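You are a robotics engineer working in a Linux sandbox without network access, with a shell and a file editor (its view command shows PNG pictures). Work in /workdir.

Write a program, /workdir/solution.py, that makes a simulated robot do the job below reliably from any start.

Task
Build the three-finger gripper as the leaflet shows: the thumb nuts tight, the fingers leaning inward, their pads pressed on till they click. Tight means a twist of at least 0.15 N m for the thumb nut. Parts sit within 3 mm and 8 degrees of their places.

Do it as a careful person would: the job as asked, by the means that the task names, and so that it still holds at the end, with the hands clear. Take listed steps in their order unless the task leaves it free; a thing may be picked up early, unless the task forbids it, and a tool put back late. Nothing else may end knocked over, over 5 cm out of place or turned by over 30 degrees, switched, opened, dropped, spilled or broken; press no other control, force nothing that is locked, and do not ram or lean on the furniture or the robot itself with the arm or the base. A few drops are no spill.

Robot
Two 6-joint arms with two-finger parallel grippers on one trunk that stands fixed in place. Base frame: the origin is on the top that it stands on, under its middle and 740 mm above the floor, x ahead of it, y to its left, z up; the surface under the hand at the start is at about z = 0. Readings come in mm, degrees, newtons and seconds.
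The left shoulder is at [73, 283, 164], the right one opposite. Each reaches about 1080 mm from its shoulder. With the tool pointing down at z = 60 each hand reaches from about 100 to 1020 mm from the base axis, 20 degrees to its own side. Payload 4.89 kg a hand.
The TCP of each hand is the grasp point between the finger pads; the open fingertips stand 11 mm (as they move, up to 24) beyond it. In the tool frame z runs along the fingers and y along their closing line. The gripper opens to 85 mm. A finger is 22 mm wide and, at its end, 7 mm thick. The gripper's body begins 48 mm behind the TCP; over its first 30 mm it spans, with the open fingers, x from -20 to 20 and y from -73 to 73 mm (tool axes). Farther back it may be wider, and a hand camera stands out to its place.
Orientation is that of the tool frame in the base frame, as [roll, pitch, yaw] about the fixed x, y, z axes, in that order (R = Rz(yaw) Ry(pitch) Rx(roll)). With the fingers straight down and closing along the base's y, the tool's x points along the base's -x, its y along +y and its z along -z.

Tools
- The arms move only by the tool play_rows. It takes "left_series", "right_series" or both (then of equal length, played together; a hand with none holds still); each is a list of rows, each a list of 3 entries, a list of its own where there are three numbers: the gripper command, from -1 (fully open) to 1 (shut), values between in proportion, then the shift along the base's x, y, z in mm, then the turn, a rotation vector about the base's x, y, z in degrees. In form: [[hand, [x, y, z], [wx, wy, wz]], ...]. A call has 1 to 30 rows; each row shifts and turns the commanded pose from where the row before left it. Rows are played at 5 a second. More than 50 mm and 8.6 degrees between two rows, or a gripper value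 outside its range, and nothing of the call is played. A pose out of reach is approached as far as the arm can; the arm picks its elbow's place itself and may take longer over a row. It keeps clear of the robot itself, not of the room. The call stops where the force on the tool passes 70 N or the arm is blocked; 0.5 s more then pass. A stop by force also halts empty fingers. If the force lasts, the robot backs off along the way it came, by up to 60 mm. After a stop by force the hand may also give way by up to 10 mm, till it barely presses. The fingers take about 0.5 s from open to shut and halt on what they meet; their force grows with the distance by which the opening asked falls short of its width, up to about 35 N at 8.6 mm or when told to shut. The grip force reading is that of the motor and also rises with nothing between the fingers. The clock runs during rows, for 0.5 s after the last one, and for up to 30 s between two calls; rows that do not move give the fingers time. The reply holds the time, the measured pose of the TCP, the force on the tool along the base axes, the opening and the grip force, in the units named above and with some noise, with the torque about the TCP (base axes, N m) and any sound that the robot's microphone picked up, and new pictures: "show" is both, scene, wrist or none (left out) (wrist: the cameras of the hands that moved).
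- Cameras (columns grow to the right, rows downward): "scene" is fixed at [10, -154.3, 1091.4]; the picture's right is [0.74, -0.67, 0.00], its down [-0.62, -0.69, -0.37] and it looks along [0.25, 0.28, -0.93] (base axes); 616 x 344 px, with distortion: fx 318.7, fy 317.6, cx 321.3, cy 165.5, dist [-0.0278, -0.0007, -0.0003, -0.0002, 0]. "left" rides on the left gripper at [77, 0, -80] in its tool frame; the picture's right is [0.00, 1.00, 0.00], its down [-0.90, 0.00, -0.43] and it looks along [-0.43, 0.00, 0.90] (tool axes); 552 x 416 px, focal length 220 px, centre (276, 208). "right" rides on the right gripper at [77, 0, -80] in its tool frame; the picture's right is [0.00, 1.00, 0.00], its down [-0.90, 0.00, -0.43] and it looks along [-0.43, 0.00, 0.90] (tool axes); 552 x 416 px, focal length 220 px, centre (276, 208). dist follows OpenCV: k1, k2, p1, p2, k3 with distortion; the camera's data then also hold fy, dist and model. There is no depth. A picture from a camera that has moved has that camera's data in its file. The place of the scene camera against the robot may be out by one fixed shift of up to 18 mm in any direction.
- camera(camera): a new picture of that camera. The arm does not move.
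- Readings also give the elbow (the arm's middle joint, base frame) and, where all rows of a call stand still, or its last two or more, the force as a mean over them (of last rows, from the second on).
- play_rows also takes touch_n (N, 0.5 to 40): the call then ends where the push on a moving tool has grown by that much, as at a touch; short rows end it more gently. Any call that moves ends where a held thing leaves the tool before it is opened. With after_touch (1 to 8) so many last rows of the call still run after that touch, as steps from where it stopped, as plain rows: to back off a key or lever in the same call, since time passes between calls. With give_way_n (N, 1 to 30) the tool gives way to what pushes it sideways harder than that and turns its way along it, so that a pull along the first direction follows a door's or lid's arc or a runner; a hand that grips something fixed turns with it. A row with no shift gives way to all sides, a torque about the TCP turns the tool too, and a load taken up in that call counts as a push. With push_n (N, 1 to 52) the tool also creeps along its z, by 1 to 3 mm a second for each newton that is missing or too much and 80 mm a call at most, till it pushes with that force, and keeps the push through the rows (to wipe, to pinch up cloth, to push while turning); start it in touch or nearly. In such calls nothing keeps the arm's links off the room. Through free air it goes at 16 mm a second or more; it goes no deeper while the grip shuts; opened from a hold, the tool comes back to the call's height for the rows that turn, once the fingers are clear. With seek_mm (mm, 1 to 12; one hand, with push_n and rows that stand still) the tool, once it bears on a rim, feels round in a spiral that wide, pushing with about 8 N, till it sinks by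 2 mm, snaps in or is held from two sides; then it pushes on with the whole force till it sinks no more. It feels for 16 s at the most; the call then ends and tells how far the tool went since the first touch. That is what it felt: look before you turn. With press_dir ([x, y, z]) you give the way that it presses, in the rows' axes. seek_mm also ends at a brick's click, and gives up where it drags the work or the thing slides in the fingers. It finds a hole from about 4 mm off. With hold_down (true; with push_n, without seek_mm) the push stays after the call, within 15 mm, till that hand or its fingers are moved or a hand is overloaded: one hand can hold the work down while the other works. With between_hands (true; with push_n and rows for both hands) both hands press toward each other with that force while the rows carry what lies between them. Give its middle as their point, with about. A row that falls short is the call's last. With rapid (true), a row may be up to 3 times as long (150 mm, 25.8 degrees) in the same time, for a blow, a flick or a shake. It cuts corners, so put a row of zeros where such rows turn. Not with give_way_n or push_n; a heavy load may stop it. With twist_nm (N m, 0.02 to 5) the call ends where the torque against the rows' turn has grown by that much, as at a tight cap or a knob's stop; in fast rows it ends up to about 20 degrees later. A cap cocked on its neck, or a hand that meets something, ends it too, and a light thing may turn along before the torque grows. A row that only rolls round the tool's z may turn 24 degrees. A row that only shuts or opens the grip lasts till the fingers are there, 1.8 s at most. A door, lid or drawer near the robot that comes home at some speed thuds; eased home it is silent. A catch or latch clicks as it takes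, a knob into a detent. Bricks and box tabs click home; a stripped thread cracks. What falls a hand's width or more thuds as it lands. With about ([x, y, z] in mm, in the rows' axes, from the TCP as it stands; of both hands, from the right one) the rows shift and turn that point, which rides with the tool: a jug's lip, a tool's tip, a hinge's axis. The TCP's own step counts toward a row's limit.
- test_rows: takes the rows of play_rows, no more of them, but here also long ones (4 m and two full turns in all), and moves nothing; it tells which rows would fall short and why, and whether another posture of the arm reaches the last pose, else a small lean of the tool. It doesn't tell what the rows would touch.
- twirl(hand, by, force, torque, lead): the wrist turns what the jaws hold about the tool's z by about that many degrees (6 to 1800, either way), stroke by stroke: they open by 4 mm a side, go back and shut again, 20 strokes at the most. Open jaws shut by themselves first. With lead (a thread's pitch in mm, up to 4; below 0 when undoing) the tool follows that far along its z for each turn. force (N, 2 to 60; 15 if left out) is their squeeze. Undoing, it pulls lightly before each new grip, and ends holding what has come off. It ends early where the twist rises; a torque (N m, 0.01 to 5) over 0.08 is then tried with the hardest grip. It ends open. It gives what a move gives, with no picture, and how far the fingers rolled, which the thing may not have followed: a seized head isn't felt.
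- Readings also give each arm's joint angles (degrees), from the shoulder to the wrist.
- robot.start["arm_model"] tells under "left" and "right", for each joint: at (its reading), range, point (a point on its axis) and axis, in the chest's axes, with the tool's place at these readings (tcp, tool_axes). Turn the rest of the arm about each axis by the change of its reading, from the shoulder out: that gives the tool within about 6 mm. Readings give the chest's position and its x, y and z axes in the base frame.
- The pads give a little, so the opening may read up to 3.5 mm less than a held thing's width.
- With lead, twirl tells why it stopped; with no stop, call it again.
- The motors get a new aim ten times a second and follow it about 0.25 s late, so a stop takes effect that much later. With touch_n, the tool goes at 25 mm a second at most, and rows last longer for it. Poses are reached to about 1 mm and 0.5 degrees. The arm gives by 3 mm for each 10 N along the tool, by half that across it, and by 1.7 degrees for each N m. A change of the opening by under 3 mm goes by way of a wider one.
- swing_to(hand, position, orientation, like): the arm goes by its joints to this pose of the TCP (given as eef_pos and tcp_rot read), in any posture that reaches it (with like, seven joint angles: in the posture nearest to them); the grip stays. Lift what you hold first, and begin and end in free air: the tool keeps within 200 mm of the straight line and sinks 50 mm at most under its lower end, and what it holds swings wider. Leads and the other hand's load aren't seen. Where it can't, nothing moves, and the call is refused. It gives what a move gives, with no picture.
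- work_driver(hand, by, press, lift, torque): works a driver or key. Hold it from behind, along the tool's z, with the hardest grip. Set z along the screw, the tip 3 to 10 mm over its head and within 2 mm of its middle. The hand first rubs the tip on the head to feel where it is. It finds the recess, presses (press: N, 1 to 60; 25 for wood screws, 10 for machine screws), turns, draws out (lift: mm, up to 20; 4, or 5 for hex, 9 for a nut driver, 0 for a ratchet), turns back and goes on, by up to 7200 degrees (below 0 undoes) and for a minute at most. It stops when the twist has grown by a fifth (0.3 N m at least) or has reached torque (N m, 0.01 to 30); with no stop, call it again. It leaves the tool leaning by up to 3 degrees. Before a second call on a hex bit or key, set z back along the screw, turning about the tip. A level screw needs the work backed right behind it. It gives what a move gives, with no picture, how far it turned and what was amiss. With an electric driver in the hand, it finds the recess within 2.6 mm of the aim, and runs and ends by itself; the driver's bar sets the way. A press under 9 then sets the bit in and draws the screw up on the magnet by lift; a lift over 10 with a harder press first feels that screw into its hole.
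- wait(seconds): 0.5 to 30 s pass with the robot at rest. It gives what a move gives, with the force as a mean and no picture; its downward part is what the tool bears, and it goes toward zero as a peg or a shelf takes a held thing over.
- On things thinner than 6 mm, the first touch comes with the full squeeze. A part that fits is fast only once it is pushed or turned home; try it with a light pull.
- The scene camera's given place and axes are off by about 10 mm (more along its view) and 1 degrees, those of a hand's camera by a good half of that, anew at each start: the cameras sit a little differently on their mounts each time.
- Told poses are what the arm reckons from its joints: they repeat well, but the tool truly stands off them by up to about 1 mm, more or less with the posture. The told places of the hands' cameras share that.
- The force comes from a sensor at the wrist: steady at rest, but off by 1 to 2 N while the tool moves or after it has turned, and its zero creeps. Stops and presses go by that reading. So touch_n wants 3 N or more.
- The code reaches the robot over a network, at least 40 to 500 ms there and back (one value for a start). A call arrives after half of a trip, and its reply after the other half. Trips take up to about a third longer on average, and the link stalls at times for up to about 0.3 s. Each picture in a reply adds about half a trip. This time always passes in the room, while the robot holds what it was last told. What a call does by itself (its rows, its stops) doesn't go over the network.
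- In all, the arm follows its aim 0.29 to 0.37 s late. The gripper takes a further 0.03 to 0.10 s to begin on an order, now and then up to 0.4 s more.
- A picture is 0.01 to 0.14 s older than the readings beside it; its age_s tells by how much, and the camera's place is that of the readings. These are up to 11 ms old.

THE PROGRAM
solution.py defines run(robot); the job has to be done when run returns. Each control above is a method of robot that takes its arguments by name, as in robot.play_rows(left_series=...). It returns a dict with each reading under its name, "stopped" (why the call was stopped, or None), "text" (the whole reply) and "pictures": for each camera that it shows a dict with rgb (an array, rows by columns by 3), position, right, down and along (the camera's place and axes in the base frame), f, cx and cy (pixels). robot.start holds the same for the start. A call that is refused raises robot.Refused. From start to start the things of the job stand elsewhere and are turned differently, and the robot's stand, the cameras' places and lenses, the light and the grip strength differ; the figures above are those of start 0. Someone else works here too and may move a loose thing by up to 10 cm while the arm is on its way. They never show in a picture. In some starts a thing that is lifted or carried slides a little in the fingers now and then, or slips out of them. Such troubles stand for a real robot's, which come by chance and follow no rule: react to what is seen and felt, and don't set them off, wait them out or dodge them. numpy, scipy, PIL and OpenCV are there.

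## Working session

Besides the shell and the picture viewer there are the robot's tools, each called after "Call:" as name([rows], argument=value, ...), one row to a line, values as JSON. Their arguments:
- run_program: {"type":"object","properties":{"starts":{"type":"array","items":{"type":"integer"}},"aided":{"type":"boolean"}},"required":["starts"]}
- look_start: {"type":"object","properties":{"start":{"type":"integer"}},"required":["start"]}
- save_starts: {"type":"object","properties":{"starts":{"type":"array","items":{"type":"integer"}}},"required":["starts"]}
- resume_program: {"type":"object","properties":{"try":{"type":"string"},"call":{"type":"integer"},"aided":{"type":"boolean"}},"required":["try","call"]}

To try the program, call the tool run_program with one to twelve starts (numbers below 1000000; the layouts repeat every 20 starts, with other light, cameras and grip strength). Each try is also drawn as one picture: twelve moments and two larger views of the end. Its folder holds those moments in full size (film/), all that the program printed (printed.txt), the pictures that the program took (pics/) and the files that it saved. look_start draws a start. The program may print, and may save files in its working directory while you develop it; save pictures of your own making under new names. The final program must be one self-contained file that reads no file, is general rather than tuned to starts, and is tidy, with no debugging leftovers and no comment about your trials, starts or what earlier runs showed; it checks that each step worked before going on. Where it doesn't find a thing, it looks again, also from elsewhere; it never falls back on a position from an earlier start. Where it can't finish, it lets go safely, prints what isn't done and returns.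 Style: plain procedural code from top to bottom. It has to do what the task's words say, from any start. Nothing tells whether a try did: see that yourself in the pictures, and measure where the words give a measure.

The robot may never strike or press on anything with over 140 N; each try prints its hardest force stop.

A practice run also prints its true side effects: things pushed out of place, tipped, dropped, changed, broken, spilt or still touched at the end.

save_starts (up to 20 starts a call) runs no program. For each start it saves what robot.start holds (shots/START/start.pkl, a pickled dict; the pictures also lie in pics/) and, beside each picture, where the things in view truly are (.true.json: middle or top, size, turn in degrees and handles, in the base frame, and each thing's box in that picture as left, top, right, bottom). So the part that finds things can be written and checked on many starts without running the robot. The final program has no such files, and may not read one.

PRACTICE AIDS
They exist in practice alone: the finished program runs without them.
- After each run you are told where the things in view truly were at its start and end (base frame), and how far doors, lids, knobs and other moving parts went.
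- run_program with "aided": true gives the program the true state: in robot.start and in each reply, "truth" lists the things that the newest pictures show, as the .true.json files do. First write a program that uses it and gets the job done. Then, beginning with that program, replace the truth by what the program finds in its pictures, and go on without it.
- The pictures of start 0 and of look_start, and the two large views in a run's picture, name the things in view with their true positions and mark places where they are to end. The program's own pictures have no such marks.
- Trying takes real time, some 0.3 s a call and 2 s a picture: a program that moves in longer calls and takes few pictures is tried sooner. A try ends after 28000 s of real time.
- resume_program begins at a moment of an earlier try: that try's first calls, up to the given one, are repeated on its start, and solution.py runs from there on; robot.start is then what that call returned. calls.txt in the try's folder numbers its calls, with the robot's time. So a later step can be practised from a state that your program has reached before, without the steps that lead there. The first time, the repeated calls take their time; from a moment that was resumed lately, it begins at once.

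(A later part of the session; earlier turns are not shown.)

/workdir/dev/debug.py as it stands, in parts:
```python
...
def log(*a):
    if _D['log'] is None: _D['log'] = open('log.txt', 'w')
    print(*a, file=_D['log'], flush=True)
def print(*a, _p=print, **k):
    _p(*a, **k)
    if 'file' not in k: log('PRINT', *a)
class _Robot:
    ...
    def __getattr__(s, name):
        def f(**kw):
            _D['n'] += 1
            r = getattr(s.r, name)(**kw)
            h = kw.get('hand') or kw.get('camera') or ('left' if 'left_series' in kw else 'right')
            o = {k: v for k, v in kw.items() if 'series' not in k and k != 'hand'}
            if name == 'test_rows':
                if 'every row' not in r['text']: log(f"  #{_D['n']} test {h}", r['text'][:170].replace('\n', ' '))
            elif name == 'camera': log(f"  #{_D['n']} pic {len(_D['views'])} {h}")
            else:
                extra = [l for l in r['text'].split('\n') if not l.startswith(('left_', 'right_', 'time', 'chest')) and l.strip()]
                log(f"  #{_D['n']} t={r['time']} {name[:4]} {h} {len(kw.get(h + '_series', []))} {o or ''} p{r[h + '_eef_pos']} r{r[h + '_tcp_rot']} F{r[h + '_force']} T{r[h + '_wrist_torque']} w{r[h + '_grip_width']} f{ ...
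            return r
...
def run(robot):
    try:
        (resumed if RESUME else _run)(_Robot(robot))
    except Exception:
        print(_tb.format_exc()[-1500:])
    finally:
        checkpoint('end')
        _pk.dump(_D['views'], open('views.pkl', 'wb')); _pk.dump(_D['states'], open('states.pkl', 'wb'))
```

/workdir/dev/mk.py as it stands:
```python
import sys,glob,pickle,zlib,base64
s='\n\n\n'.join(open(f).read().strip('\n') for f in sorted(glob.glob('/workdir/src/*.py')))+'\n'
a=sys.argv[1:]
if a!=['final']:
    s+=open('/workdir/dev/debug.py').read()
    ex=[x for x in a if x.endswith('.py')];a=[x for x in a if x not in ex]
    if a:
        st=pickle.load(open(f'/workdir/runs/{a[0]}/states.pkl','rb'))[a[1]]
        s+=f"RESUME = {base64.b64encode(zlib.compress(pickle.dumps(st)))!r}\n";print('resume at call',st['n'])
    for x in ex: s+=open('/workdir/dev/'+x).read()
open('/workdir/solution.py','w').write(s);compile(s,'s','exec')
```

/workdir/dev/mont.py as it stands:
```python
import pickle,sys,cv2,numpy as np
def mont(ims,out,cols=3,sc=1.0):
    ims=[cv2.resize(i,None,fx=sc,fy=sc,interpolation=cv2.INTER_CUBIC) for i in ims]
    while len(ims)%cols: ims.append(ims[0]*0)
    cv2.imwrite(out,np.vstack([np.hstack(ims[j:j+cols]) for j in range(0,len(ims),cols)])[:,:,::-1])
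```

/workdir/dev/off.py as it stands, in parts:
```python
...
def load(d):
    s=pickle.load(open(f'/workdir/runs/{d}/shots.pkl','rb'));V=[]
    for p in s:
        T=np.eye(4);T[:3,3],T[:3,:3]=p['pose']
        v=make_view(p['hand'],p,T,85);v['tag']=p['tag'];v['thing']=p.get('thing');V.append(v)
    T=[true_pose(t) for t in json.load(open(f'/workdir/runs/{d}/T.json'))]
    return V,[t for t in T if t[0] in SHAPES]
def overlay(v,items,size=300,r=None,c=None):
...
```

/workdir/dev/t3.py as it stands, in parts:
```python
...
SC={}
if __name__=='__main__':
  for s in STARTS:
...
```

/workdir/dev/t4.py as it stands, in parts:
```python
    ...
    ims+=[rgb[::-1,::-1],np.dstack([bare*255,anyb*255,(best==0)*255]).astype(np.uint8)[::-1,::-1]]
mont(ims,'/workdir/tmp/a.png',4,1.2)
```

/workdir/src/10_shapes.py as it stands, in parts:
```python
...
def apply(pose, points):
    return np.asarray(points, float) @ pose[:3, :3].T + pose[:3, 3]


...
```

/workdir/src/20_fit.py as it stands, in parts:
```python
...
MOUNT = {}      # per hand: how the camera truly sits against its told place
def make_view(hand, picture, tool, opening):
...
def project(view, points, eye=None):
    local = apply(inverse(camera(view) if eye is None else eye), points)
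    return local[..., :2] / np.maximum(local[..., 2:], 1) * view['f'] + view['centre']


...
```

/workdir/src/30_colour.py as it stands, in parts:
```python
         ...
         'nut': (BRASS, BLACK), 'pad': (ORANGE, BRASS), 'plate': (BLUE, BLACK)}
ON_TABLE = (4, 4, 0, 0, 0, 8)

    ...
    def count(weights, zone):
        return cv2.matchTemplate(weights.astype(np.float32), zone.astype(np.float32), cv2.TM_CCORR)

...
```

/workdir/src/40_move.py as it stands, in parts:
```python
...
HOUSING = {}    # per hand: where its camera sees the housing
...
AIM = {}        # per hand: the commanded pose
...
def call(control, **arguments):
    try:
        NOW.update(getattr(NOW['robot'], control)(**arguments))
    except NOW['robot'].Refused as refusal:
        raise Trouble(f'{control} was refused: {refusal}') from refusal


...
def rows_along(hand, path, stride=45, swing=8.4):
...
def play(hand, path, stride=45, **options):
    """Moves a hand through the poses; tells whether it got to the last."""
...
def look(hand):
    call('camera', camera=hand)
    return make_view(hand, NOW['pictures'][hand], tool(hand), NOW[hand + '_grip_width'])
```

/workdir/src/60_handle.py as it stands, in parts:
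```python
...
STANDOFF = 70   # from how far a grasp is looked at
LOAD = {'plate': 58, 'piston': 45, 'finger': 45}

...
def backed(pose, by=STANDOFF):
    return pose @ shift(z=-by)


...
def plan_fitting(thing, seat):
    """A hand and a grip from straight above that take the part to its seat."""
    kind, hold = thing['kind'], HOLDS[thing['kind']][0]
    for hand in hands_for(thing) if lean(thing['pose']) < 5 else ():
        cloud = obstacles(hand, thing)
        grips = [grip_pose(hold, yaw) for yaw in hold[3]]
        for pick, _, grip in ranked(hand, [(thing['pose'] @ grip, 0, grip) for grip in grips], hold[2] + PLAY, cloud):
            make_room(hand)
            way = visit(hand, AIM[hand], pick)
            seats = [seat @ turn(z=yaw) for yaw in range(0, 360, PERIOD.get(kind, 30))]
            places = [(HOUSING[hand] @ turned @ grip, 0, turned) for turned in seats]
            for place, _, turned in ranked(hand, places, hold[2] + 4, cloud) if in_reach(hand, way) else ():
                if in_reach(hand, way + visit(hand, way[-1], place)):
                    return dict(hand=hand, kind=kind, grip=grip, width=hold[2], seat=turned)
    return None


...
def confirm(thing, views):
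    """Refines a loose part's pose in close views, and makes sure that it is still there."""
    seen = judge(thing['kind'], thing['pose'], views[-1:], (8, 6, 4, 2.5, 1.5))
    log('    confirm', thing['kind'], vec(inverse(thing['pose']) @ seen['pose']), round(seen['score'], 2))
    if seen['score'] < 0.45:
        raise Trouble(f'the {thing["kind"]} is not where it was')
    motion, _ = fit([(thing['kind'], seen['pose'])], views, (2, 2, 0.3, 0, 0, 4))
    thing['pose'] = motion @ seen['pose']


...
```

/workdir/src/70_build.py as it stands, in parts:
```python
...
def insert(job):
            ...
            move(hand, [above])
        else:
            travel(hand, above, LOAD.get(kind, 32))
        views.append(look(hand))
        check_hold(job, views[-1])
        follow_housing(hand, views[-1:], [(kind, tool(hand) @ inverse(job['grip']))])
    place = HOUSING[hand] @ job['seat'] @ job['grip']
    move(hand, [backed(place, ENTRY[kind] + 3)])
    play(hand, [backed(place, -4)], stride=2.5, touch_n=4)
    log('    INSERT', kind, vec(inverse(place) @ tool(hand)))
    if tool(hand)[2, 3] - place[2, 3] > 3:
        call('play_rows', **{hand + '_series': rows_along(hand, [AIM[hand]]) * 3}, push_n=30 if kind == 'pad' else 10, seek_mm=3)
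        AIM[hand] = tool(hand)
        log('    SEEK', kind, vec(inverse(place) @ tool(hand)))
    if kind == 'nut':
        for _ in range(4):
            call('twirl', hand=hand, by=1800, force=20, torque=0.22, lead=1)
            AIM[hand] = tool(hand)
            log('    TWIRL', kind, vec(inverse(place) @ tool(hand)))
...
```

Call:
run_program(starts=[0,3,7,12], aided=true)

```text
start 0: the program ran to its end; ended at 315 s after 237 calls; force stops 0; side effects: none; picture: runs/011_start0/film.png
truly, at the start (base frame, mm): gripper housing middle [265.0, -2.0, 35.0], turned 138.0 degrees; cylinder liner middle [303.0, 157.0, 14.0], turned -131.0 degrees; piston middle [282.0, 289.0, 26.0], turned -153.0 degrees; wedge cone middle [200.0, 358.0, 12.0], turned 100.0 degrees; cover plate middle [301.0, -177.0, 10.0], turned 80.0 degrees; sliding jaw middle [133.0, 138.0, 16.0], turned 176.0 degrees; gripper finger middle [344.0, 255.0, 26.0], turned -86.0 degrees; sliding jaw middle [152.0, 286.0, 16.0], turned 62.0 degrees; gripper finger middle [101.0, 0.0, 26.0], turned 41.0 degrees; sliding jaw middle [374.0, 150.0, 16.0], turned 98.0 degrees; gripper finger middle [78.0, 256.0, 26.0], turned -122.0 degrees; thumb nut middle [418.0, -86.0, 9.0], turned 128.0 degrees; finger pad middle [167.0, -139.0, 10.0], turned -147.0 degrees; thumb nut middle [338.0, -370.0, 9.0], turned -53.0 degrees; finger pad middle [388.0, -278.0, 10.0], turned 141.0 degrees; thumb nut middle [392.0, -219.0, 9.0], turned -122.0 degrees
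truly, at the end (base frame, mm): gripper housing middle [265.0, -2.0, 35.0], turned 138.0 degrees; cylinder liner middle [228.0, 147.0, 14.0], turned 151.0 degrees; piston middle [282.0, 289.0, 26.0], turned -153.0 degrees; wedge cone middle [200.0, 358.0, 12.0], turned 100.0 degrees; cover plate middle [301.0, -177.0, 10.0], turned 80.0 degrees; sliding jaw middle [133.0, 138.0, 16.0], turned 176.0 degrees; gripper finger middle [344.0, 255.0, 26.0], turned -86.0 degrees; sliding jaw middle [152.0, 286.0, 16.0], turned 62.0 degrees; gripper finger middle [101.0, 0.0, 26.0], turned 41.0 degrees; sliding jaw middle [374.0, 150.0, 16.0], turned 98.0 degrees; gripper finger middle [78.0, 256.0, 26.0], turned -122.0 degrees; thumb nut middle [418.0, -86.0, 9.0], turned 128.0 degrees; finger pad middle [167.0, -139.0, 10.0], turned -147.0 degrees; thumb nut middle [338.0, -370.0, 9.0], turned -53.0 degrees; finger pad middle [388.0, -278.0, 10.0], turned 141.0 degrees; thumb nut middle [392.0, -219.0, 9.0], turned -122.0 degrees
the liner is not where it was
the left hand did not get to its aim (stopped in row 5 (left hand): the held thing left the tool; the commanded pose is now the measured one)
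Traceback (most recent call last):
  File "solution.py", line 1133, in run
    (resumed if RESUME else _run)(_Robot(robot))
    ~~~~~~~~~~~~~~~~~~~~~~~~~~~~~^^^^^^^^^^^^^^^
  File "solution.py", line 1063, in run
    build()
    ~~~~~^^
  File "solution.py", line 1052, in build
    install(kind, seat)
    ~~~~~~~^^^^^^^^^^^^
  File "solution.py", line 1119, in install
    return _install(kind, *a)
  File "solution.py", line 1047, in install
    raise Trouble('gave up')
<run_path>.Trouble: gave up

start 3: the program ran to its end; ended at 262 s after 218 calls; force stops 0; side effects: none; picture: runs/011_start3/film.png
truly, at the start (base frame, mm): gripper housing middle [376.0, -71.0, 35.0], turned 87.0 degrees; cylinder liner middle [254.0, 37.0, 14.0], turned -135.0 degrees; piston middle [175.0, -89.0, 26.0], turned -80.0 degrees; wedge cone middle [301.0, 339.0, 12.0], turned 21.0 degrees; cover plate middle [493.0, -267.0, 10.0], turned -156.0 degrees; sliding jaw middle [511.0, -75.0, 16.0], turned -133.0 degrees; gripper finger middle [425.0, 67.0, 26.0], turned 89.0 degrees; sliding jaw middle [466.0, 190.0, 16.0], turned 2.0 degrees; gripper finger middle [362.0, 39.0, 26.0], turned -103.0 degrees; sliding jaw middle [332.0, 287.0, 16.0], turned 72.0 degrees; gripper finger middle [458.0, 112.0, 26.0], turned 175.0 degrees; thumb nut middle [440.0, -435.0, 9.0], turned 3.0 degrees; finger pad middle [371.0, -376.0, 10.0], turned -46.0 degrees; thumb nut middle [213.0, -312.0, 9.0], turned 98.0 degrees; finger pad middle [99.0, -172.0, 10.0], turned 178.0 degrees; thumb nut middle [376.0, -279.0, 9.0], turned 30.0 degrees
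truly, at the end (base frame, mm): gripper housing middle [376.0, -71.0, 35.0], turned 87.0 degrees; cylinder liner middle [331.0, 145.0, 14.0], turned -106.0 degrees; piston middle [175.0, -89.0, 26.0], turned -80.0 degrees; wedge cone middle [301.0, 339.0, 12.0], turned 21.0 degrees; cover plate middle [493.0, -267.0, 10.0], turned -156.0 degrees; sliding jaw middle [511.0, -75.0, 16.0], turned -133.0 degrees; gripper finger middle [425.0, 67.0, 26.0], turned 89.0 degrees; sliding jaw middle [466.0, 190.0, 16.0], turned 2.0 degrees; gripper finger middle [362.0, 39.0, 26.0], turned -103.0 degrees; sliding jaw middle [332.0, 287.0, 16.0], turned 72.0 degrees; gripper finger middle [458.0, 112.0, 26.0], turned 175.0 degrees; thumb nut middle [440.0, -435.0, 9.0], turned 3.0 degrees; finger pad middle [371.0, -376.0, 10.0], turned -46.0 degrees; thumb nut middle [213.0, -312.0, 9.0], turned 98.0 degrees; finger pad middle [99.0, -172.0, 10.0], turned 178.0 degrees; thumb nut middle [376.0, -279.0, 9.0], turned 30.0 degrees
Traceback (most recent call last):
  File "solution.py", line 1133, in run
    (resumed if RESUME else _run)(_Robot(robot))
    ~~~~~~~~~~~~~~~~~~~~~~~~~~~~~^^^^^^^^^^^^^^^
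  File "solution.py", line 1063, in run
    build()
    ~~~~~^^
  File "solution.py", line 1052, in build
    install(kind, seat)
    ~~~~~~~^^^^^^^^^^^^
  File "solution.py", line 1119, in install
    return _install(kind, *a)
  File "solution.py", line 1047, in install
    raise Trouble('gave up')
<run_path>.Trouble: gave up

start 7: the program ran to its end; ended at 240 s after 218 calls; force stops 0; side effects: none; picture: runs/011_start7/film.png
truly, at the start (base frame, mm): gripper housing middle [327.0, -39.0, 35.0], turned -175.0 degrees; cylinder liner middle [304.0, 72.0, 14.0], turned 54.0 degrees; piston middle [211.0, -195.0, 26.0], turned -73.0 degrees; wedge cone middle [467.0, -85.0, 12.0], turned -89.0 degrees; cover plate middle [390.0, -207.0, 10.0], turned -98.0 degrees; sliding jaw middle [275.0, 361.0, 16.0], turned 47.0 degrees; gripper finger middle [75.0, 161.0, 26.0], turned -13.0 degrees; sliding jaw middle [382.0, 110.0, 16.0], turned 55.0 degrees; gripper finger middle [166.0, -117.0, 26.0], turned 139.0 degrees; sliding jaw middle [426.0, 224.0, 16.0], turned -51.0 degrees; gripper finger middle [358.0, 182.0, 26.0], turned -30.0 degrees; thumb nut middle [118.0, -160.0, 9.0], turned 124.0 degrees; finger pad middle [307.0, -172.0, 10.0], turned 170.0 degrees; thumb nut middle [386.0, -377.0, 9.0], turned 121.0 degrees; finger pad middle [314.0, -131.0, 10.0], turned -157.0 degrees; thumb nut middle [422.0, -459.0, 9.0], turned 168.0 degrees
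truly, at the end (base frame, mm): gripper housing middle [327.0, -39.0, 35.0], turned -175.0 degrees; cylinder liner middle [375.0, 315.0, 14.0], turned 114.0 degrees; piston middle [211.0, -195.0, 26.0], turned -73.0 degrees; wedge cone middle [467.0, -85.0, 12.0], turned -89.0 degrees; cover plate middle [390.0, -207.0, 10.0], turned -98.0 degrees; sliding jaw middle [275.0, 361.0, 16.0], turned 47.0 degrees; gripper finger middle [75.0, 161.0, 26.0], turned -13.0 degrees; sliding jaw middle [382.0, 110.0, 16.0], turned 55.0 degrees; gripper finger middle [166.0, -117.0, 26.0], turned 139.0 degrees; sliding jaw middle [426.0, 224.0, 16.0], turned -51.0 degrees; gripper finger middle [358.0, 182.0, 26.0], turned -30.0 degrees; thumb nut middle [118.0, -160.0, 9.0], turned 124.0 degrees; finger pad middle [307.0, -172.0, 10.0], turned 170.0 degrees; thumb nut middle [386.0, -377.0, 9.0], turned 121.0 degrees; finger pad middle [314.0, -131.0, 10.0], turned -157.0 degrees; thumb nut middle [422.0, -459.0, 9.0], turned 168.0 degrees
Traceback (most recent call last):
  File "solution.py", line 1133, in run
    (resumed if RESUME else _run)(_Robot(robot))
    ~~~~~~~~~~~~~~~~~~~~~~~~~~~~~^^^^^^^^^^^^^^^
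  File "solution.py", line 1063, in run
    build()
    ~~~~~^^
  File "solution.py", line 1052, in build
    install(kind, seat)
    ~~~~~~~^^^^^^^^^^^^
  File "solution.py", line 1119, in install
    return _install(kind, *a)
  File "solution.py", line 1047, in install
    raise Trouble('gave up')
<run_path>.Trouble: gave up

start 12: the program ran to its end; ended at 309 s after 220 calls; force stops 0; side effects: none; picture: runs/011_start12/film.png
truly, at the start (base frame, mm): gripper housing middle [232.0, 48.0, 35.0], turned -13.0 degrees; cylinder liner middle [260.0, 273.0, 14.0], turned -64.0 degrees; piston middle [373.0, -241.0, 26.0], turned 37.0 degrees; wedge cone middle [593.0, 317.0, 12.0], turned 88.0 degrees; cover plate middle [137.0, -284.0, 10.0], turned 162.0 degrees; sliding jaw middle [363.0, 58.0, 16.0], turned -112.0 degrees; gripper finger middle [258.0, 185.0, 26.0], turned 23.0 degrees; sliding jaw middle [526.0, 88.0, 16.0], turned 143.0 degrees; gripper finger middle [491.0, 2.0, 26.0], turned -53.0 degrees; sliding jaw middle [397.0, 189.0, 16.0], turned 43.0 degrees; gripper finger middle [377.0, 311.0, 26.0], turned 65.0 degrees; thumb nut middle [414.0, -76.0, 9.0], turned 69.0 degrees; finger pad middle [413.0, -128.0, 10.0], turned -65.0 degrees; thumb nut middle [148.0, -75.0, 9.0], turned -15.0 degrees; finger pad middle [481.0, -142.0, 10.0], turned -69.0 degrees; thumb nut middle [529.0, -319.0, 9.0], turned 120.0 degrees
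truly, at the end (base frame, mm): gripper housing middle [232.0, 48.0, 35.0], turned -13.0 degrees; cylinder liner middle [245.0, -95.0, 14.0], turned -154.0 degrees; piston middle [373.0, -241.0, 26.0], turned 37.0 degrees; wedge cone middle [593.0, 317.0, 12.0], turned 88.0 degrees; cover plate middle [137.0, -284.0, 10.0], turned 162.0 degrees; sliding jaw middle [363.0, 58.0, 16.0], turned -112.0 degrees; gripper finger middle [258.0, 185.0, 26.0], turned 23.0 degrees; sliding jaw middle [526.0, 88.0, 16.0], turned 143.0 degrees; gripper finger middle [491.0, 2.0, 26.0], turned -53.0 degrees; sliding jaw middle [397.0, 189.0, 16.0], turned 43.0 degrees; gripper finger middle [377.0, 311.0, 26.0], turned 65.0 degrees; thumb nut middle [414.0, -76.0, 9.0], turned 69.0 degrees; finger pad middle [413.0, -128.0, 10.0], turned -65.0 degrees; thumb nut middle [148.0, -75.0, 9.0], turned -15.0 degrees; finger pad middle [481.0, -142.0, 10.0], turned -69.0 degrees; thumb nut middle [529.0, -319.0, 9.0], turned 120.0 degrees
Traceback (most recent call last):
  File "solution.py", line 1133, in run
    (resumed if RESUME else _run)(_Robot(robot))
    ~~~~~~~~~~~~~~~~~~~~~~~~~~~~~^^^^^^^^^^^^^^^
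  File "solution.py", line 1063, in run
    build()
    ~~~~~^^
  File "solution.py", line 1052, in build
    install(kind, seat)
    ~~~~~~~^^^^^^^^^^^^
  File "solution.py", line 1119, in install
    return _install(kind, *a)
  File "solution.py", line 1047, in install
    raise Trouble('gave up')
<run_path>.Trouble: gave up
```

```bash
cd /workdir; grep -v '^  #' runs/011_start7/log.txt | head -48 | cut -c1-170; grep -B8 -A12 'held thing left' runs/011_start0/log.txt | head -24| cut -c1-250; grep -A14 -m1 JOB runs/011_start7/log.txt | cut -c1-250
```

```text
    fit calibrate housing 1 [10, 11, 12] [6.85 2.14 0.   0.   0.   2.68] 0.88
    fit calibrate housing 1 [13, 14, 15] [ 5.6  -0.37  0.    0.    0.    0.84] 0.87
====  1liner call 67 wall 124
left [-4.29  0.51 -2.54 -0.17 -0.33 -0.14] [343.37 -39.96  -0.     0.     0.    34.69]
right [-2.98  2.39  9.3  -0.   -0.04  0.02] [343.18 -39.34   0.     0.     0.    34.82]
    piston [ 211.48 -193.31   -0.      0.      0.      0.  ] 0.88
    plate [ 379.59 -203.92   -0.      0.      0.    111.85] 0.87
    nut [ 117.63 -158.6     0.      0.      0.      0.  ] 0.86
    nut [ 422.23 -457.31    0.      0.      0.      0.  ] 0.86
    finger [ 170.01 -110.59    0.     -0.     -0.   -130.91] 0.84
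    nut [ 386.71 -375.18    0.      0.      0.      0.  ] 0.8
    finger [355.12 177.01   0.     0.     0.    59.96] 0.79
    pad [ 313.84 -129.88    0.      0.      0.      0.  ] 0.78
    pad [ 307.11 -171.      0.      0.      0.      0.  ] 0.78
    pad [ 234.69 -374.36    0.      0.      0.      0.  ] 0.74
    finger [ 74.09 155.4   -0.     0.     0.    82.3 ] 0.74
    jaw [ 425.47  223.69   -0.     -0.     -0.   -141.33] 0.7
    cone [467.04 -83.34   0.     0.     0.     0.  ] 0.67
    jaw [381.81 110.07  -0.     0.     0.   -35.71] 0.66
    liner [304.44  71.77   0.     0.     0.     0.  ] 0.61
    jaw [274.28 360.66  -0.     0.     0.   -42.92] 0.54
    jaw [ 613.26 -498.67    0.      0.      0.    -78.24] 0.49
    finger [274.93 -21.1    0.     0.     0.    74.08] 0.45
    jaw [ 622.3  -527.25   -0.      0.      0.    114.75] 0.43
    jaw [289.47   0.69  -0.     0.     0.    -4.19] 0.37
  JOB liner left False [304.44  71.77   0.     0.     0.     0.  ] [425.6  -54.93 -23.28   0.     0.  ]
    confirm liner [0.28 0.08 0.   0.   0.   0.01] 0.84
    fit confirm liner 1 [16] [ 0.06 -0.13 -0.33  0.    0.    0.  ] 0.86
    confirm liner [-0.3   0.15  0.    0.    0.    0.  ] 0.78
    fit confirm liner 1 [16, 17] [ 0.24 -0.32 -0.38  0.    0.    0.  ] 0.81
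    off [-0.3   0.61 -0.07 -0.    0.2   0.21]
    fit check_hold liner 1 [18] [-1.24  0.14 -0.   -0.    0.    0.01] 0.76
    fit check_hold liner 1 [18] [-2.04  0.14  0.73 -0.   -1.32 -0.01] 0.84
  JOB liner left False [375. 315.   0.   0.   0.  60.] [332.17 -18.45  -5.16   0.     0.  ]
    confirm liner [ 0.02 -0.56  0.    0.    0.    0.  ] 0.8
    fit confirm liner 1 [19] [ 0.13 -0.   -0.3   0.    0.    0.  ] 0.85
    confirm liner [-0.02  0.32  0.    0.    0.    0.  ] 0.75
    fit confirm liner 1 [19, 20] [ 0.53 -0.05 -0.63  0.    0.    0.  ] 0.8
    off [ 0.87  0.47 -1.28 -0.2   0.1   0.21]
    fit check_hold liner 1 [21] [-0.61  0.05 -0.   -0.    0.   -0.01] 0.71
    fit check_hold liner 1 [21] [-1.35  0.02  0.67 -0.   -1.61  0.01] 0.81
  JOB liner left False [375. 315.   0.   0.   0.  60.] [332.17 -18.45  -5.16   0.     0.  ]
    confirm liner [-0.33 -0.65  0.    0.    0.    0.  ] 0.8
    fit confirm liner 1 [22] [ 0.1  -0.   -0.24  0.    0.    0.  ] 0.83
    confirm liner [-0.34  0.55  0.    0.    0.    0.  ] 0.75
    fit confirm liner 1 [22, 23] [ 0.89  0.1  -0.75  0.    0.    0.  ] 0.79
    off [ 0.45 -0.86 -1.04  0.1  -0.2  -0.19]
    fit check_hold liner 1 [24] [ 0.14 -0.09  0.   -0.   -0.    0.01] 0.7
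    fit confirm liner 1 [26] [ 0.09 -0.07 -0.34  0.    0.    0.  ] 0.75
  #217 t=287.5 play left 2  p[264.7, 159.7, 74.4] r[-179.9, 0.0, 149.9] F[0.4, 0.1, 0.3] T[-0.01, 0.06, 0.0] w59.2 f0.1  left joints allow a turn about the tool's z of: [170.0, -170.0]
  #218 t=290.4 play left 2 {'touch_n': 6} p[264.5, 159.8, 29.7] r[-179.9, 0.0, 149.9] F[0.1, 0.3, 0.5] T[-0.04, 0.01, -0.01] w59.2 f0.0  left joints allow a turn about the tool's z of: [170.0, -170.0]
  #219 pic 27 left
    confirm liner [-0.72 -0.82  0.    0.    0.    0.  ] 0.66
    fit confirm liner 1 [26, 27] [ 1.15 -0.4  -0.69  0.    0.    0.  ] 0.66
  #220 t=293.0 play left 2  p[264.5, 159.8, 29.8] r[-179.8, 0.0, 149.9] F[-1.4, 0.8, 3.6] T[-0.05, -0.08, 0.0] w43.5 f34.9  left joints allow a turn about the tool's z of: [170.0, -170.0]
    off [ 0.61 -0.04 -1.68  0.2   0.    0.11]
  #221 t=295.6 play left 5  p[264.5, 160.2, 99.1] r[-179.9, 0.1, 149.9] F[0.3, 0.2, -0.7] T[-0.03, 0.04, -0.02] w0.0 f28.1 stopped in row 5 (left hand): the held thing left the tool; the commanded pose is now the measured one left joints allow a turn
PRINT the left hand did not get to its aim (stopped in row 5 (left hand): the held thing left the tool; the commanded pose is now the measured one)
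  #222 t=297.4 play left 2  p[264.5, 160.2, 99.0] r[-179.9, 0.1, 149.9] F[0.0, 0.1, -0.8] T[-0.01, 0.01, -0.04] w59.7 f0.0  left joints allow a turn about the tool's z of: [170.0, -170.0]
  #223 t=298.9 play left 3  p[264.1, 160.3, 168.8] r[-179.9, 0.1, 149.9] F[0.1, -0.3, -0.6] T[0.04, 0.01, -0.02] w59.7 f0.1  left joints allow a turn about the tool's z of: [170.0, -170.0]
  #233 t=305.9 play left 18  p[238.8, 144.6, 189.9] r[180.0, 0.0, 30.2] F[5.2, -5.2, -7.7] T[0.69, 0.82, -0.05] w85.3 f0.0  left joints allow a turn about the tool's z of: [50.0, -290.0]
  #234 pic 28 left
  #235 t=313.4 play left 30  p[264.1, 188.4, 189.6] r[-179.8, -0.2, -97.7] F[-6.6, 7.2, 9.1] T[-0.96, -1.03, 0.05] w85.3 f0.0  left joints allow a turn about the tool's z of: [280.0, -70.0]
  #236 t=314.9 play left 3  p[264.6, 188.9, 189.5] r[-179.8, -0.2, -89.9] F[-7.2, 6.9, 10.0] T[-0.93, -1.11, 0.05] w85.3 f0.1  left joints allow a turn about the tool's z of: [280.0, -60.0]
  #237 pic 29 left
PRINT Traceback (most recent call last):
  File "solution.py", line 1133, in run
    (resumed if RESUME else _run)(_Robot(robot))
    ~~~~~~~~~~~~~~~~~~~~~~~~~~~~~^^^^^^^^^^^^^^^
  File "solution.py", line 1063, in run
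  JOB liner left False [304.44  71.77   0.     0.     0.     0.  ] [425.6  -54.93 -23.28   0.     0.  ]
  #92 t=135.4 play left 22  p[305.0, 72.3, 98.7] r[-179.8, 0.1, 119.8] F[0.9, -0.7, 2.9] T[0.09, 0.14, 0.04] w85.1 f0.1  left joints allow a turn about the tool's z of: [150.0, -190.0]
  #93 pic 16 left
    confirm liner [0.28 0.08 0.   0.   0.   0.01] 0.84
    fit confirm liner 1 [16] [ 0.06 -0.13 -0.33  0.    0.    0.  ] 0.86
  #94 t=136.7 play left 2  p[305.4, 71.8, 73.6] r[-179.9, 0.2, 119.8] F[1.7, -0.3, 3.0] T[0.02, 0.26, 0.03] w59.3 f0.1  left joints allow a turn about the tool's z of: [150.0, -190.0]
  #95 t=139.4 play left 2 {'touch_n': 6} p[305.5, 71.7, 28.2] r[-179.9, 0.2, 119.8] F[-0.5, -0.1, -0.1] T[0.03, -0.08, 0.0] w59.3 f0.1  left joints allow a turn about the tool's z of: [150.0, -190.0]
  #96 pic 17 left
    confirm liner [-0.3   0.15  0.    0.    0.    0.  ] 0.78
    fit confirm liner 1 [16, 17] [ 0.24 -0.32 -0.38  0.    0.    0.  ] 0.81
  #97 t=141.8 play left 2  p[305.4, 71.6, 28.5] r[-180.0, -0.2, 119.8] F[-0.5, -0.2, 0.8] T[0.0, -0.08, -0.01] w44.1 f25.0  left joints allow a turn about the tool's z of: [150.0, -190.0]
    off [-0.3   0.61 -0.07 -0.    0.2   0.21]
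  #98 t=143.5 play left 5  p[304.8, 72.1, 98.5] r[179.9, -0.2, 119.8] F[0.1, -0.5, -1.2] T[0.1, 0.02, -0.03] w44.1 f25.0  left joints allow a turn about the tool's z of: [150.0, -190.0]
  #99 t=146.7 play left 12  p[375.8, 314.9, 98.7] r[179.7, -0.1, 179.9] F[-1.0, -0.2, -3.3] T[0.06, -0.15, -0.03] w44.1 f24.5  left joints allow a turn about the tool's z of: [170.0, -180.0]
  #100 pic 18 left
```

```bash
cd /workdir/dev; cat > vw.py <<'E'
from off import *
def getviews(d):
    V=pickle.load(open(f'/workdir/runs/{d}/views.pkl','rb'))
    return V
def full(v):
    MOUNT[v['hand']]=v['mount']
    v['rgb']=cv2.imdecode(v['png'],1)
    t=v['told'];pic=dict(right=t[:3,0],down=t[:3,1],along=t[:3,2],position=t[:3,3],rgb=v['rgb'],f=v['f'],cx=v['centre'][0]+.5,cy=v['centre'][1]+.5)
    v.update(make_view(v['hand'],pic,v['tool'],v['opening']));return v
if __name__=='__main__':
    # args: run:id[:fitindex|raw|full] ...
    ims=[];C={}
    size=int(sys.argv[1]);cols=int(sys.argv[2])
    for a in sys.argv[3:]:
        p=a.split(':')
        if p[0]: d=p[0]
        V=C.get(d) or C.setdefault(d,getviews(d));v=full(V[int(p[1])])
        mode=p[2] if len(p)>2 else '-1'
        if mode=='full' or not v['fits']: im=overlay(v,[],size,276,np.array([276,208]))
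        elif mode=='tip': im=overlay(v,[],size,90,project(v,apply(v['tool'],[0,0,30])))
        else: im=overlay(v,v['fits'][int(mode)],size)
        cv2.putText(im,a,(3,14),0,0.45,(255,255,0));ims.append(im)
    mont(ims,'/workdir/tmp/a.png',cols)
E
python3 vw.py 400 4 011_start7:16 :17 :18:0 :18:1 :16:tip :17:tip :18:tip 011_start0:27
```

```text
(no output)
```

View /workdir/tmp/a.png

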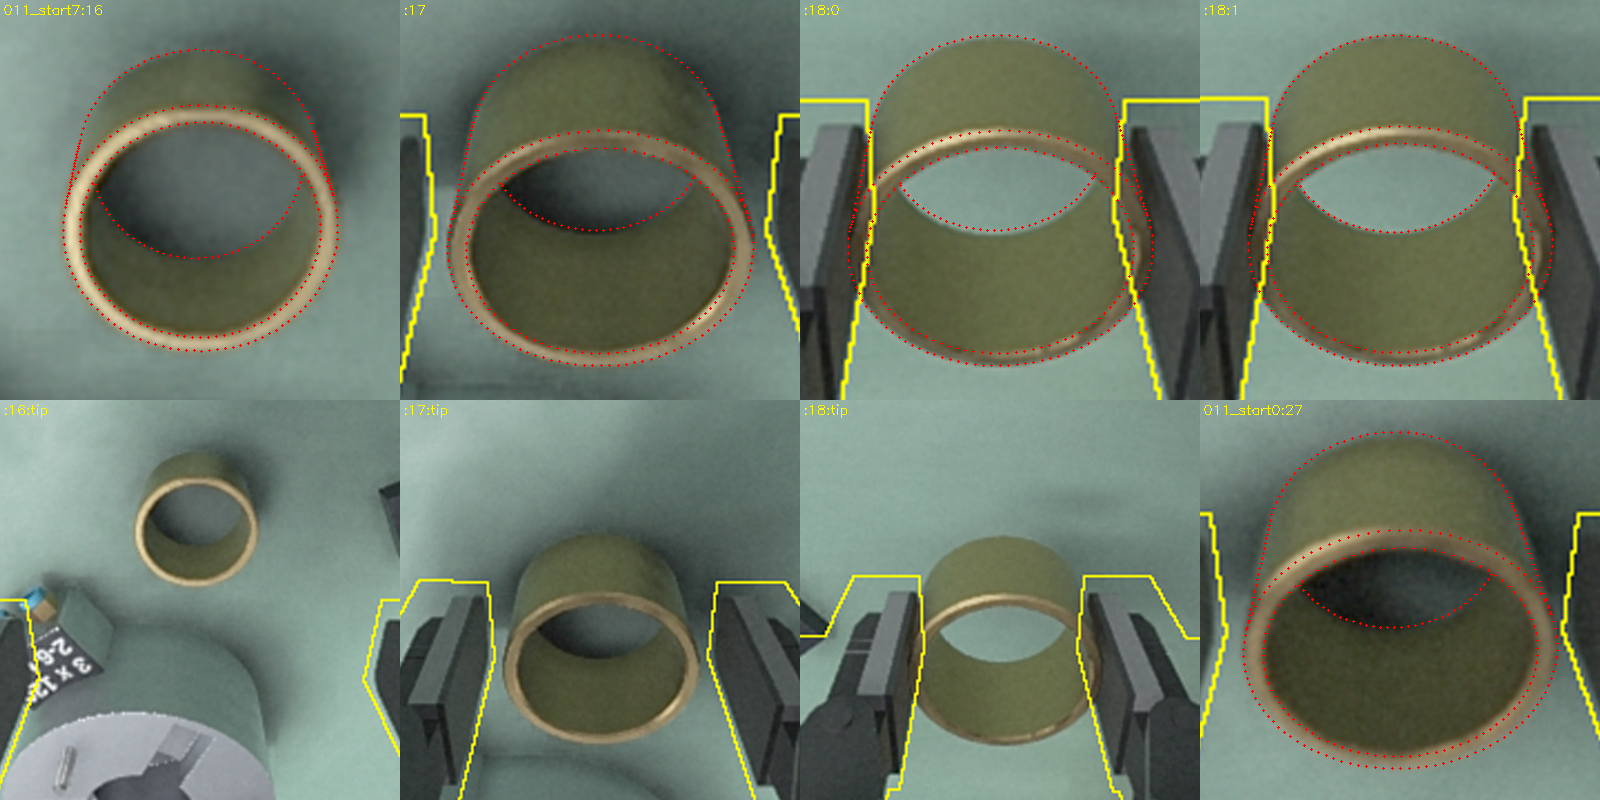

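```bash
cd /workdir; cat > dev/ed.py <<'E'
def sub(f,*pairs):
    import glob
    p=glob.glob(f'/workdir/src/{f}*')[0] if f[0].isdigit() else '/workdir/dev/'+f
    s=open(p).read()
    for a,b in zip(pairs[::2],pairs[1::2]):
        assert s.count(a)==1,(f,s.count(a),a)
        s=s.replace(a,b)
    open(p,'w').write(s)
E
cd dev; python3 - <<'E'
from ed import sub
sub('40',"    call('camera', camera=hand)\n","    call('play_rows', **{hand + '_series': rows_along(hand, [AIM[hand]])}, show='wrist')\n")
sub('60',"places = [(HOUSING[hand] @ turned @ grip, 0, turned) for turned in seats]","places = [(backed(HOUSING[hand] @ turned @ grip, LET_GO.get(kind, 0)), 0, turned) for turned in seats]",
 "(2, 2, 0.3, 0, 0, 4)","ON_TABLE","LOAD = {","LET_GO = {'liner': 21}     # the fingers do not fit into the bore: the liner slides down the rest of it\nLOAD = {")
sub('70',"    play(hand, [backed(place, -4)], stride=2.5, touch_n=4)\n","    play(hand, [backed(place, LET_GO.get(kind, -4))], stride=2.5, touch_n=4)\n",
 "place[2, 3] > 3:","place[2, 3] > 3 + LET_GO.get(kind, 0):")
sub('debug.py',"elif name == 'camera':","elif 'show' in kw:","('left_', 'right_', 'time', 'chest')","('left_', 'right_', 'time', 'chest', 'left joints', 'right joints')",
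 "print(_tb.format_exc()[-1500:])","log(_tb.format_exc()); print(_tb.format_exc()[-150:])")
E
python3 mk.py
```

```text
(no output)
```

Call:
run_program(starts=[3,7], aided=true)

```text
start 3: the program ran to its end; ended at 396 s after 233 calls; force stops 0; side effects: none; picture: runs/012_start3/film.png
truly, at the start (base frame, mm): gripper housing middle [376.0, -71.0, 35.0], turned 87.0 degrees; cylinder liner middle [254.0, 37.0, 14.0], turned -135.0 degrees; piston middle [175.0, -89.0, 26.0], turned -80.0 degrees; wedge cone middle [301.0, 339.0, 12.0], turned 21.0 degrees; cover plate middle [493.0, -267.0, 10.0], turned -156.0 degrees; sliding jaw middle [511.0, -75.0, 16.0], turned -133.0 degrees; gripper finger middle [425.0, 67.0, 26.0], turned 89.0 degrees; sliding jaw middle [466.0, 190.0, 16.0], turned 2.0 degrees; gripper finger middle [362.0, 39.0, 26.0], turned -103.0 degrees; sliding jaw middle [332.0, 287.0, 16.0], turned 72.0 degrees; gripper finger middle [458.0, 112.0, 26.0], turned 175.0 degrees; thumb nut middle [440.0, -435.0, 9.0], turned 3.0 degrees; finger pad middle [371.0, -376.0, 10.0], turned -46.0 degrees; thumb nut middle [213.0, -312.0, 9.0], turned 98.0 degrees; finger pad middle [99.0, -172.0, 10.0], turned 178.0 degrees; thumb nut middle [376.0, -279.0, 9.0], turned 30.0 degrees
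truly, at the end (base frame, mm): gripper housing middle [376.0, -71.0, 35.0], turned 87.0 degrees; cylinder liner middle [373.0, -87.0, 26.0], turned -107.0 degrees; piston middle [373.0, -87.0, 38.0], turned -112.0 degrees; wedge cone middle [373.0, -87.0, 52.0], turned -12.0 degrees; cover plate middle [493.0, -267.0, 10.0], turned -156.0 degrees; sliding jaw middle [511.0, -75.0, 16.0], turned -133.0 degrees; gripper finger middle [425.0, 67.0, 26.0], turned 89.0 degrees; sliding jaw middle [466.0, 190.0, 16.0], turned 2.0 degrees; gripper finger middle [362.0, 39.0, 26.0], turned -103.0 degrees; sliding jaw middle [332.0, 287.0, 16.0], turned 72.0 degrees; gripper finger middle [458.0, 112.0, 26.0], turned 175.0 degrees; thumb nut middle [440.0, -435.0, 9.0], turned 3.0 degrees; finger pad middle [371.0, -376.0, 10.0], turned -46.0 degrees; thumb nut middle [213.0, -312.0, 9.0], turned 98.0 degrees; finger pad middle [99.0, -172.0, 10.0], turned 178.0 degrees; thumb nut middle [376.0, -279.0, 9.0], turned 30.0 degrees
the jaw is not where it was
the jaw is not where it was
the jaw is not where it was
the jaw is not where it was
e 1120, in install
    return _install(kind, *a)
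  File "solution.py", line 1048, in install
    raise Trouble('gave up')
<run_path>.Trouble: gave up

start 7: the program ran to its end; ended at 407 s after 257 calls; force stops 0; side effects: none; picture: runs/012_start7/film.png
truly, at the start (base frame, mm): gripper housing middle [327.0, -39.0, 35.0], turned -175.0 degrees; cylinder liner middle [304.0, 72.0, 14.0], turned 54.0 degrees; piston middle [211.0, -195.0, 26.0], turned -73.0 degrees; wedge cone middle [467.0, -85.0, 12.0], turned -89.0 degrees; cover plate middle [390.0, -207.0, 10.0], turned -98.0 degrees; sliding jaw middle [275.0, 361.0, 16.0], turned 47.0 degrees; gripper finger middle [75.0, 161.0, 26.0], turned -13.0 degrees; sliding jaw middle [382.0, 110.0, 16.0], turned 55.0 degrees; gripper finger middle [166.0, -117.0, 26.0], turned 139.0 degrees; sliding jaw middle [426.0, 224.0, 16.0], turned -51.0 degrees; gripper finger middle [358.0, 182.0, 26.0], turned -30.0 degrees; thumb nut middle [118.0, -160.0, 9.0], turned 124.0 degrees; finger pad middle [307.0, -172.0, 10.0], turned 170.0 degrees; thumb nut middle [386.0, -377.0, 9.0], turned 121.0 degrees; finger pad middle [314.0, -131.0, 10.0], turned -157.0 degrees; thumb nut middle [422.0, -459.0, 9.0], turned 168.0 degrees
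truly, at the end (base frame, mm): gripper housing middle [327.0, -39.0, 35.0], turned -175.0 degrees; cylinder liner middle [343.0, -39.0, 26.0], turned 58.0 degrees; piston middle [344.0, -39.0, 38.0], turned -68.0 degrees; wedge cone middle [344.0, -39.0, 52.0], turned -84.0 degrees; cover plate middle [390.0, -207.0, 10.0], turned -98.0 degrees; sliding jaw middle [352.0, 290.0, 16.0], turned 90.0 degrees; gripper finger middle [75.0, 161.0, 26.0], turned -13.0 degrees; sliding jaw middle [315.0, -60.0, 56.0], turned -55.0 degrees; gripper finger middle [166.0, -117.0, 26.0], turned 139.0 degrees; sliding jaw middle [341.0, -5.0, 56.0], turned -175.0 degrees; gripper finger middle [358.0, 182.0, 26.0], turned -30.0 degrees; thumb nut middle [118.0, -160.0, 9.0], turned 124.0 degrees; finger pad middle [307.0, -172.0, 10.0], turned 170.0 degrees; thumb nut middle [386.0, -377.0, 9.0], turned 121.0 degrees; finger pad middle [314.0, -131.0, 10.0], turned -157.0 degrees; thumb nut middle [422.0, -459.0, 9.0], turned 168.0 degrees
the jaw is not where it was
the jaw is not where it was
the jaw is not where it was
e 1120, in install
    return _install(kind, *a)
  File "solution.py", line 1048, in install
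    raise Trouble('gave up')
<run_path>.Trouble: gave up
```

```bash
cd /workdir; grep -E 'INSERT|SEEK|seek|touch_n.: 4|====|check_hold|follow|insert|confirm jaw \[' runs/012_start7/log.txt | cut -c1-330 | sed -e 's/ r\[[^]]*\]//; s/ T\[[^]]*\]//; s/  */ /g' | head -64; grep -E 'INSERT|SEEK|confirm jaw \[|pic' runs/012_start3/log.txt | tail -12;  cd dev; python3 vw.py 400 4 012_start3:31:tip :34:tip 012_start7:31 :32 :33 :34 :35 :42:tip
```

```text
==== 1liner call 67 wall 82
 fit check_hold liner 1 [18] [-0.5 0.33 -0. -0. -0. 0.03] 0.7
 fit check_hold liner 1 [18] [-1.32 0.22 1.6 -0. -0.53 0.03] 0.76
 fit follow_housing housing 1 [18] [-0.06 0.1 0. 0. 0. 0.03] 0.78
 fit check_hold liner 1 [19] [-0.33 0.04 0. -0. 0. 0. ] 0.69
 fit check_hold liner 1 [19] [-1.23 0.14 1.64 -0. 0.3 0.01] 0.77
 fit follow_housing housing 1 [19] [ 0.12 0.05 0. 0. 0. -0.03] 0.82
 #82 t=152.8 play left 10 {'touch_n': 4} p[344.1, -40.4, 95.2] F[-0.3, 0.3, 0.4] w44.1 f24.7 stopped in row 3 (left hand): the force on the tool changed by as much as was asked; the commanded pose now lies on the row's line, as far along as the tool got stopped in row 3 (left hand): 
 INSERT liner [ -0.45 0.19 -40.2 -0.2 0.2 -0.16]
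 #83 t=157.7 play left 3 {'push_n': 10, 'seek_mm': 3} p[342.9, -39.4, 74.1] F[-0.3, 0.2, 0.8] w44.1 f25.1 stopped in row 3 (left hand): it sank and bears again, or is held from two sides; the commanded pose is now the measured one the left tool went since the first touch: [-1.3, 0.9, 
 SEEK liner [ 1.06 -0.22 -19.1 -0. -0.1 -0.06]
 fit insert liner 1 [20] [-0.2 1.09 1.74 0. 0. -0. ] 0.64
==== 2piston call 87 wall 111
 fit check_hold piston 1 [23] [-0.31 -0. 0. 0. -0. -0. ] 0.8
 fit check_hold piston 1 [23] [ 1.39 0.08 -1.18 0. -4.45 -0.01] 0.77
 fit follow_housing housing 2 [23] [ 0.49 -0.06 0. 0. 0. 0.16] 0.81
 fit check_hold piston 1 [24] [-0.03 0.27 -0. 0. 0. 0.03] 0.79
 fit check_hold piston 1 [24] [ 0.03 0.26 0.1 0. -0.24 0.03] 0.79
 fit follow_housing housing 2 [24] [-0.27 0.15 0. 0. 0. 0.07] 0.82
 #103 t=193.9 play right 20 {'touch_n': 4} p[343.9, -38.8, 73.6] F[0.0, 0.1, 0.0] w9.7 f24.6 stopped in row 19 (right hand): the force on the tool changed by as much as was asked; the commanded pose now lies on the row's line, as far along as the tool got stopped in row 19 (right han
 INSERT piston [-0.16 0.1 0.2 0.1 0.2 -0.18]
 fit insert piston 1 [25] [ 0.65 1.22 -2.18 0. 0. 0. ] 0.78
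==== 3cone call 107 wall 130
 fit check_hold cone 1 [28] [ 0.51 0.19 0. -0. -0. -0.01] 0.57
 fit check_hold cone 1 [28] [ 0.58 0.16 -0.17 0. 1.47 -0. ] 0.62
 fit follow_housing housing 3 [28] [ 0.15 0.12 0. 0. 0. -0.03] 0.78
 fit check_hold cone 1 [29] [ 0.48 -0.13 0. -0. -0. 0.01] 0.54
 fit check_hold cone 1 [29] [ 0.31 -0.26 0.13 -0. 3.52 -0.02] 0.53
 fit follow_housing housing 3 [29] [-0.08 -0.1 0. 0. 0. 0.19] 0.79
 #122 t=220.6 play right 14 {'touch_n': 4} p[344.4, -38.7, 77.4] F[0.3, 0.1, 0.7] w19.9 f25.0 stopped in row 13 (right hand): the force on the tool changed by as much as was asked; the commanded pose now lies on the row's line, as far along as the tool got stopped in row 13 (right hand
 INSERT cone [-1.17 -0.09 -0.3 -0.1 0.1 0.28]
 fit insert cone 1 [30] [ 0.03 0.36 0.45 0. 0. -0. ] 0.68
==== 4jaw call 126 wall 147
 confirm jaw [-1.54 0.19 0. 0. 0. 0.87] 0.83
 confirm jaw [-1.41 -0.63 0. 0. 0. 0.34] 0.7
 fit check_hold jaw 1 [33] [ 0.3 0.2 0. -0. -0. 0.19] 0.61
 fit check_hold jaw 1 [33] [-1.58 0.31 4.05 0. -0.19 0.45] 0.85
 fit follow_housing housing 4 [33] [0.06 0.02 0. 0. 0. 0.28] 0.84
 fit check_hold jaw 1 [34] [ 0.96 0.02 -0. -0. -0. -0.31] 0.68
 fit check_hold jaw 1 [34] [-0.27 0.09 1.77 -0. 0.51 -0.24] 0.74
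 fit follow_housing housing 4 [34] [-0.25 -0.2 0. 0. 0. -0.32] 0.83
 #143 t=256.8 play left 9 {'touch_n': 4} p[340.1, 3.6, 80.3] F[0.2, -0.4, 0.0] w10.1 f24.7 stopped in row 9 (left hand): the force on the tool changed by as much as was asked; the commanded pose now lies on the row's line, as far along as the tool got stopped in row 9 (left hand): the f
 INSERT jaw [-0.5 0.33 -0.1 0.2 -0.2 -0.3 ]
 fit insert jaw 1 [35] [ 0.43 0.2 -0.74 0. 0. -1.08] 0.72
==== 5jaw call 147 wall 167
 confirm jaw [-0.19 0. 0. 0. 0. -0.64] 0.76
 confirm jaw [0.22 0.04 0. 0. 0. 0.49] 0.69
 fit check_hold jaw 1 [38] [-0.44 0.05 -0. 0. 0. 0.06] 0.68
 fit check_hold jaw 1 [38] [-2.31 0.3 3.87 0. 1.28 0.55] 0.86
 fit follow_housing housing 5 [38] [ 0.48 0.22 0. 0. 0. -0.03] 0.78
 fit check_hold jaw 1 [39] [ 0.03 0.13 0. 0. -0. 0.94] 0.64
 fit check_hold jaw 1 [39] [-0.6 0.14 1.7 -0. -1.92 0.38] 0.81
 fit follow_housing housing 5 [39] [ 0.06 -0.25 0. 0. 0. -0.18] 0.72
 #162 t=285.4 play left 9 {'touch_n': 4} p[307.8, -65.1, 80.9] F[-0.2, 0.1, 0.3] w10.1 f25.2 stopped in row 9 (left hand): the force on the tool changed by as much as was asked; the commanded pose now lies on the row's line, as far along as the tool got stopped in row 9 (left hand): the 
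 INSERT jaw [-0.65 0.34 0.1 -0.2 -0.1 -0.21]
 fit insert jaw 1 [40] [-0.34 -0.86 -1.06 0. 0. 0.54] 0.85
==== 6jaw call 166 wall 184
 confirm jaw [-0.13 0.59 0. 0. 0. -0.24] 0.68
 confirm jaw [-0.53 0.26 0. 0. 0. 0.37] 0.62
 fit check_hold jaw 1 [43] [-0.57 0.1 0. 0. 0. 0.23] 0.82
 fit check_hold jaw 1 [43] [-1.2 0.19 1.56 0. -0.79 0.17] 0.86
 #186 t=317.9 play left 10 {'touch_n': 4} p[367.2, 290.0, 42.4] F[-0.1, 0.0, 0.5] w10.1 f25.0 stopped in row 10 (left hand): the force on the tool changed by as much as was asked; the commanded pose now lies on the row's line, as far along as the tool got stopped in row 10 (left hand):
 confirm jaw [-0.03 0.11 0. 0. 0. 0.02] 0.73
 confirm jaw [0. 0. 0. 0. 0. 0.] 0.0
  #187 pic 39 right
    confirm jaw [ 0.33 -0.23  0.    0.    0.    0.56] 0.68
  #190 pic 40 right
    confirm jaw [0. 0. 0. 0. 0. 0.] 0.0
  #203 pic 41 right
  #206 pic 42 right
  #214 pic 43 right
    confirm jaw [ 0.21 -0.29  0.    0.    0.    0.43] 0.68
  #217 pic 44 right
    confirm jaw [0. 0. 0. 0. 0. 0.] 0.0
  #230 pic 45 right
  #233 pic 46 right
```

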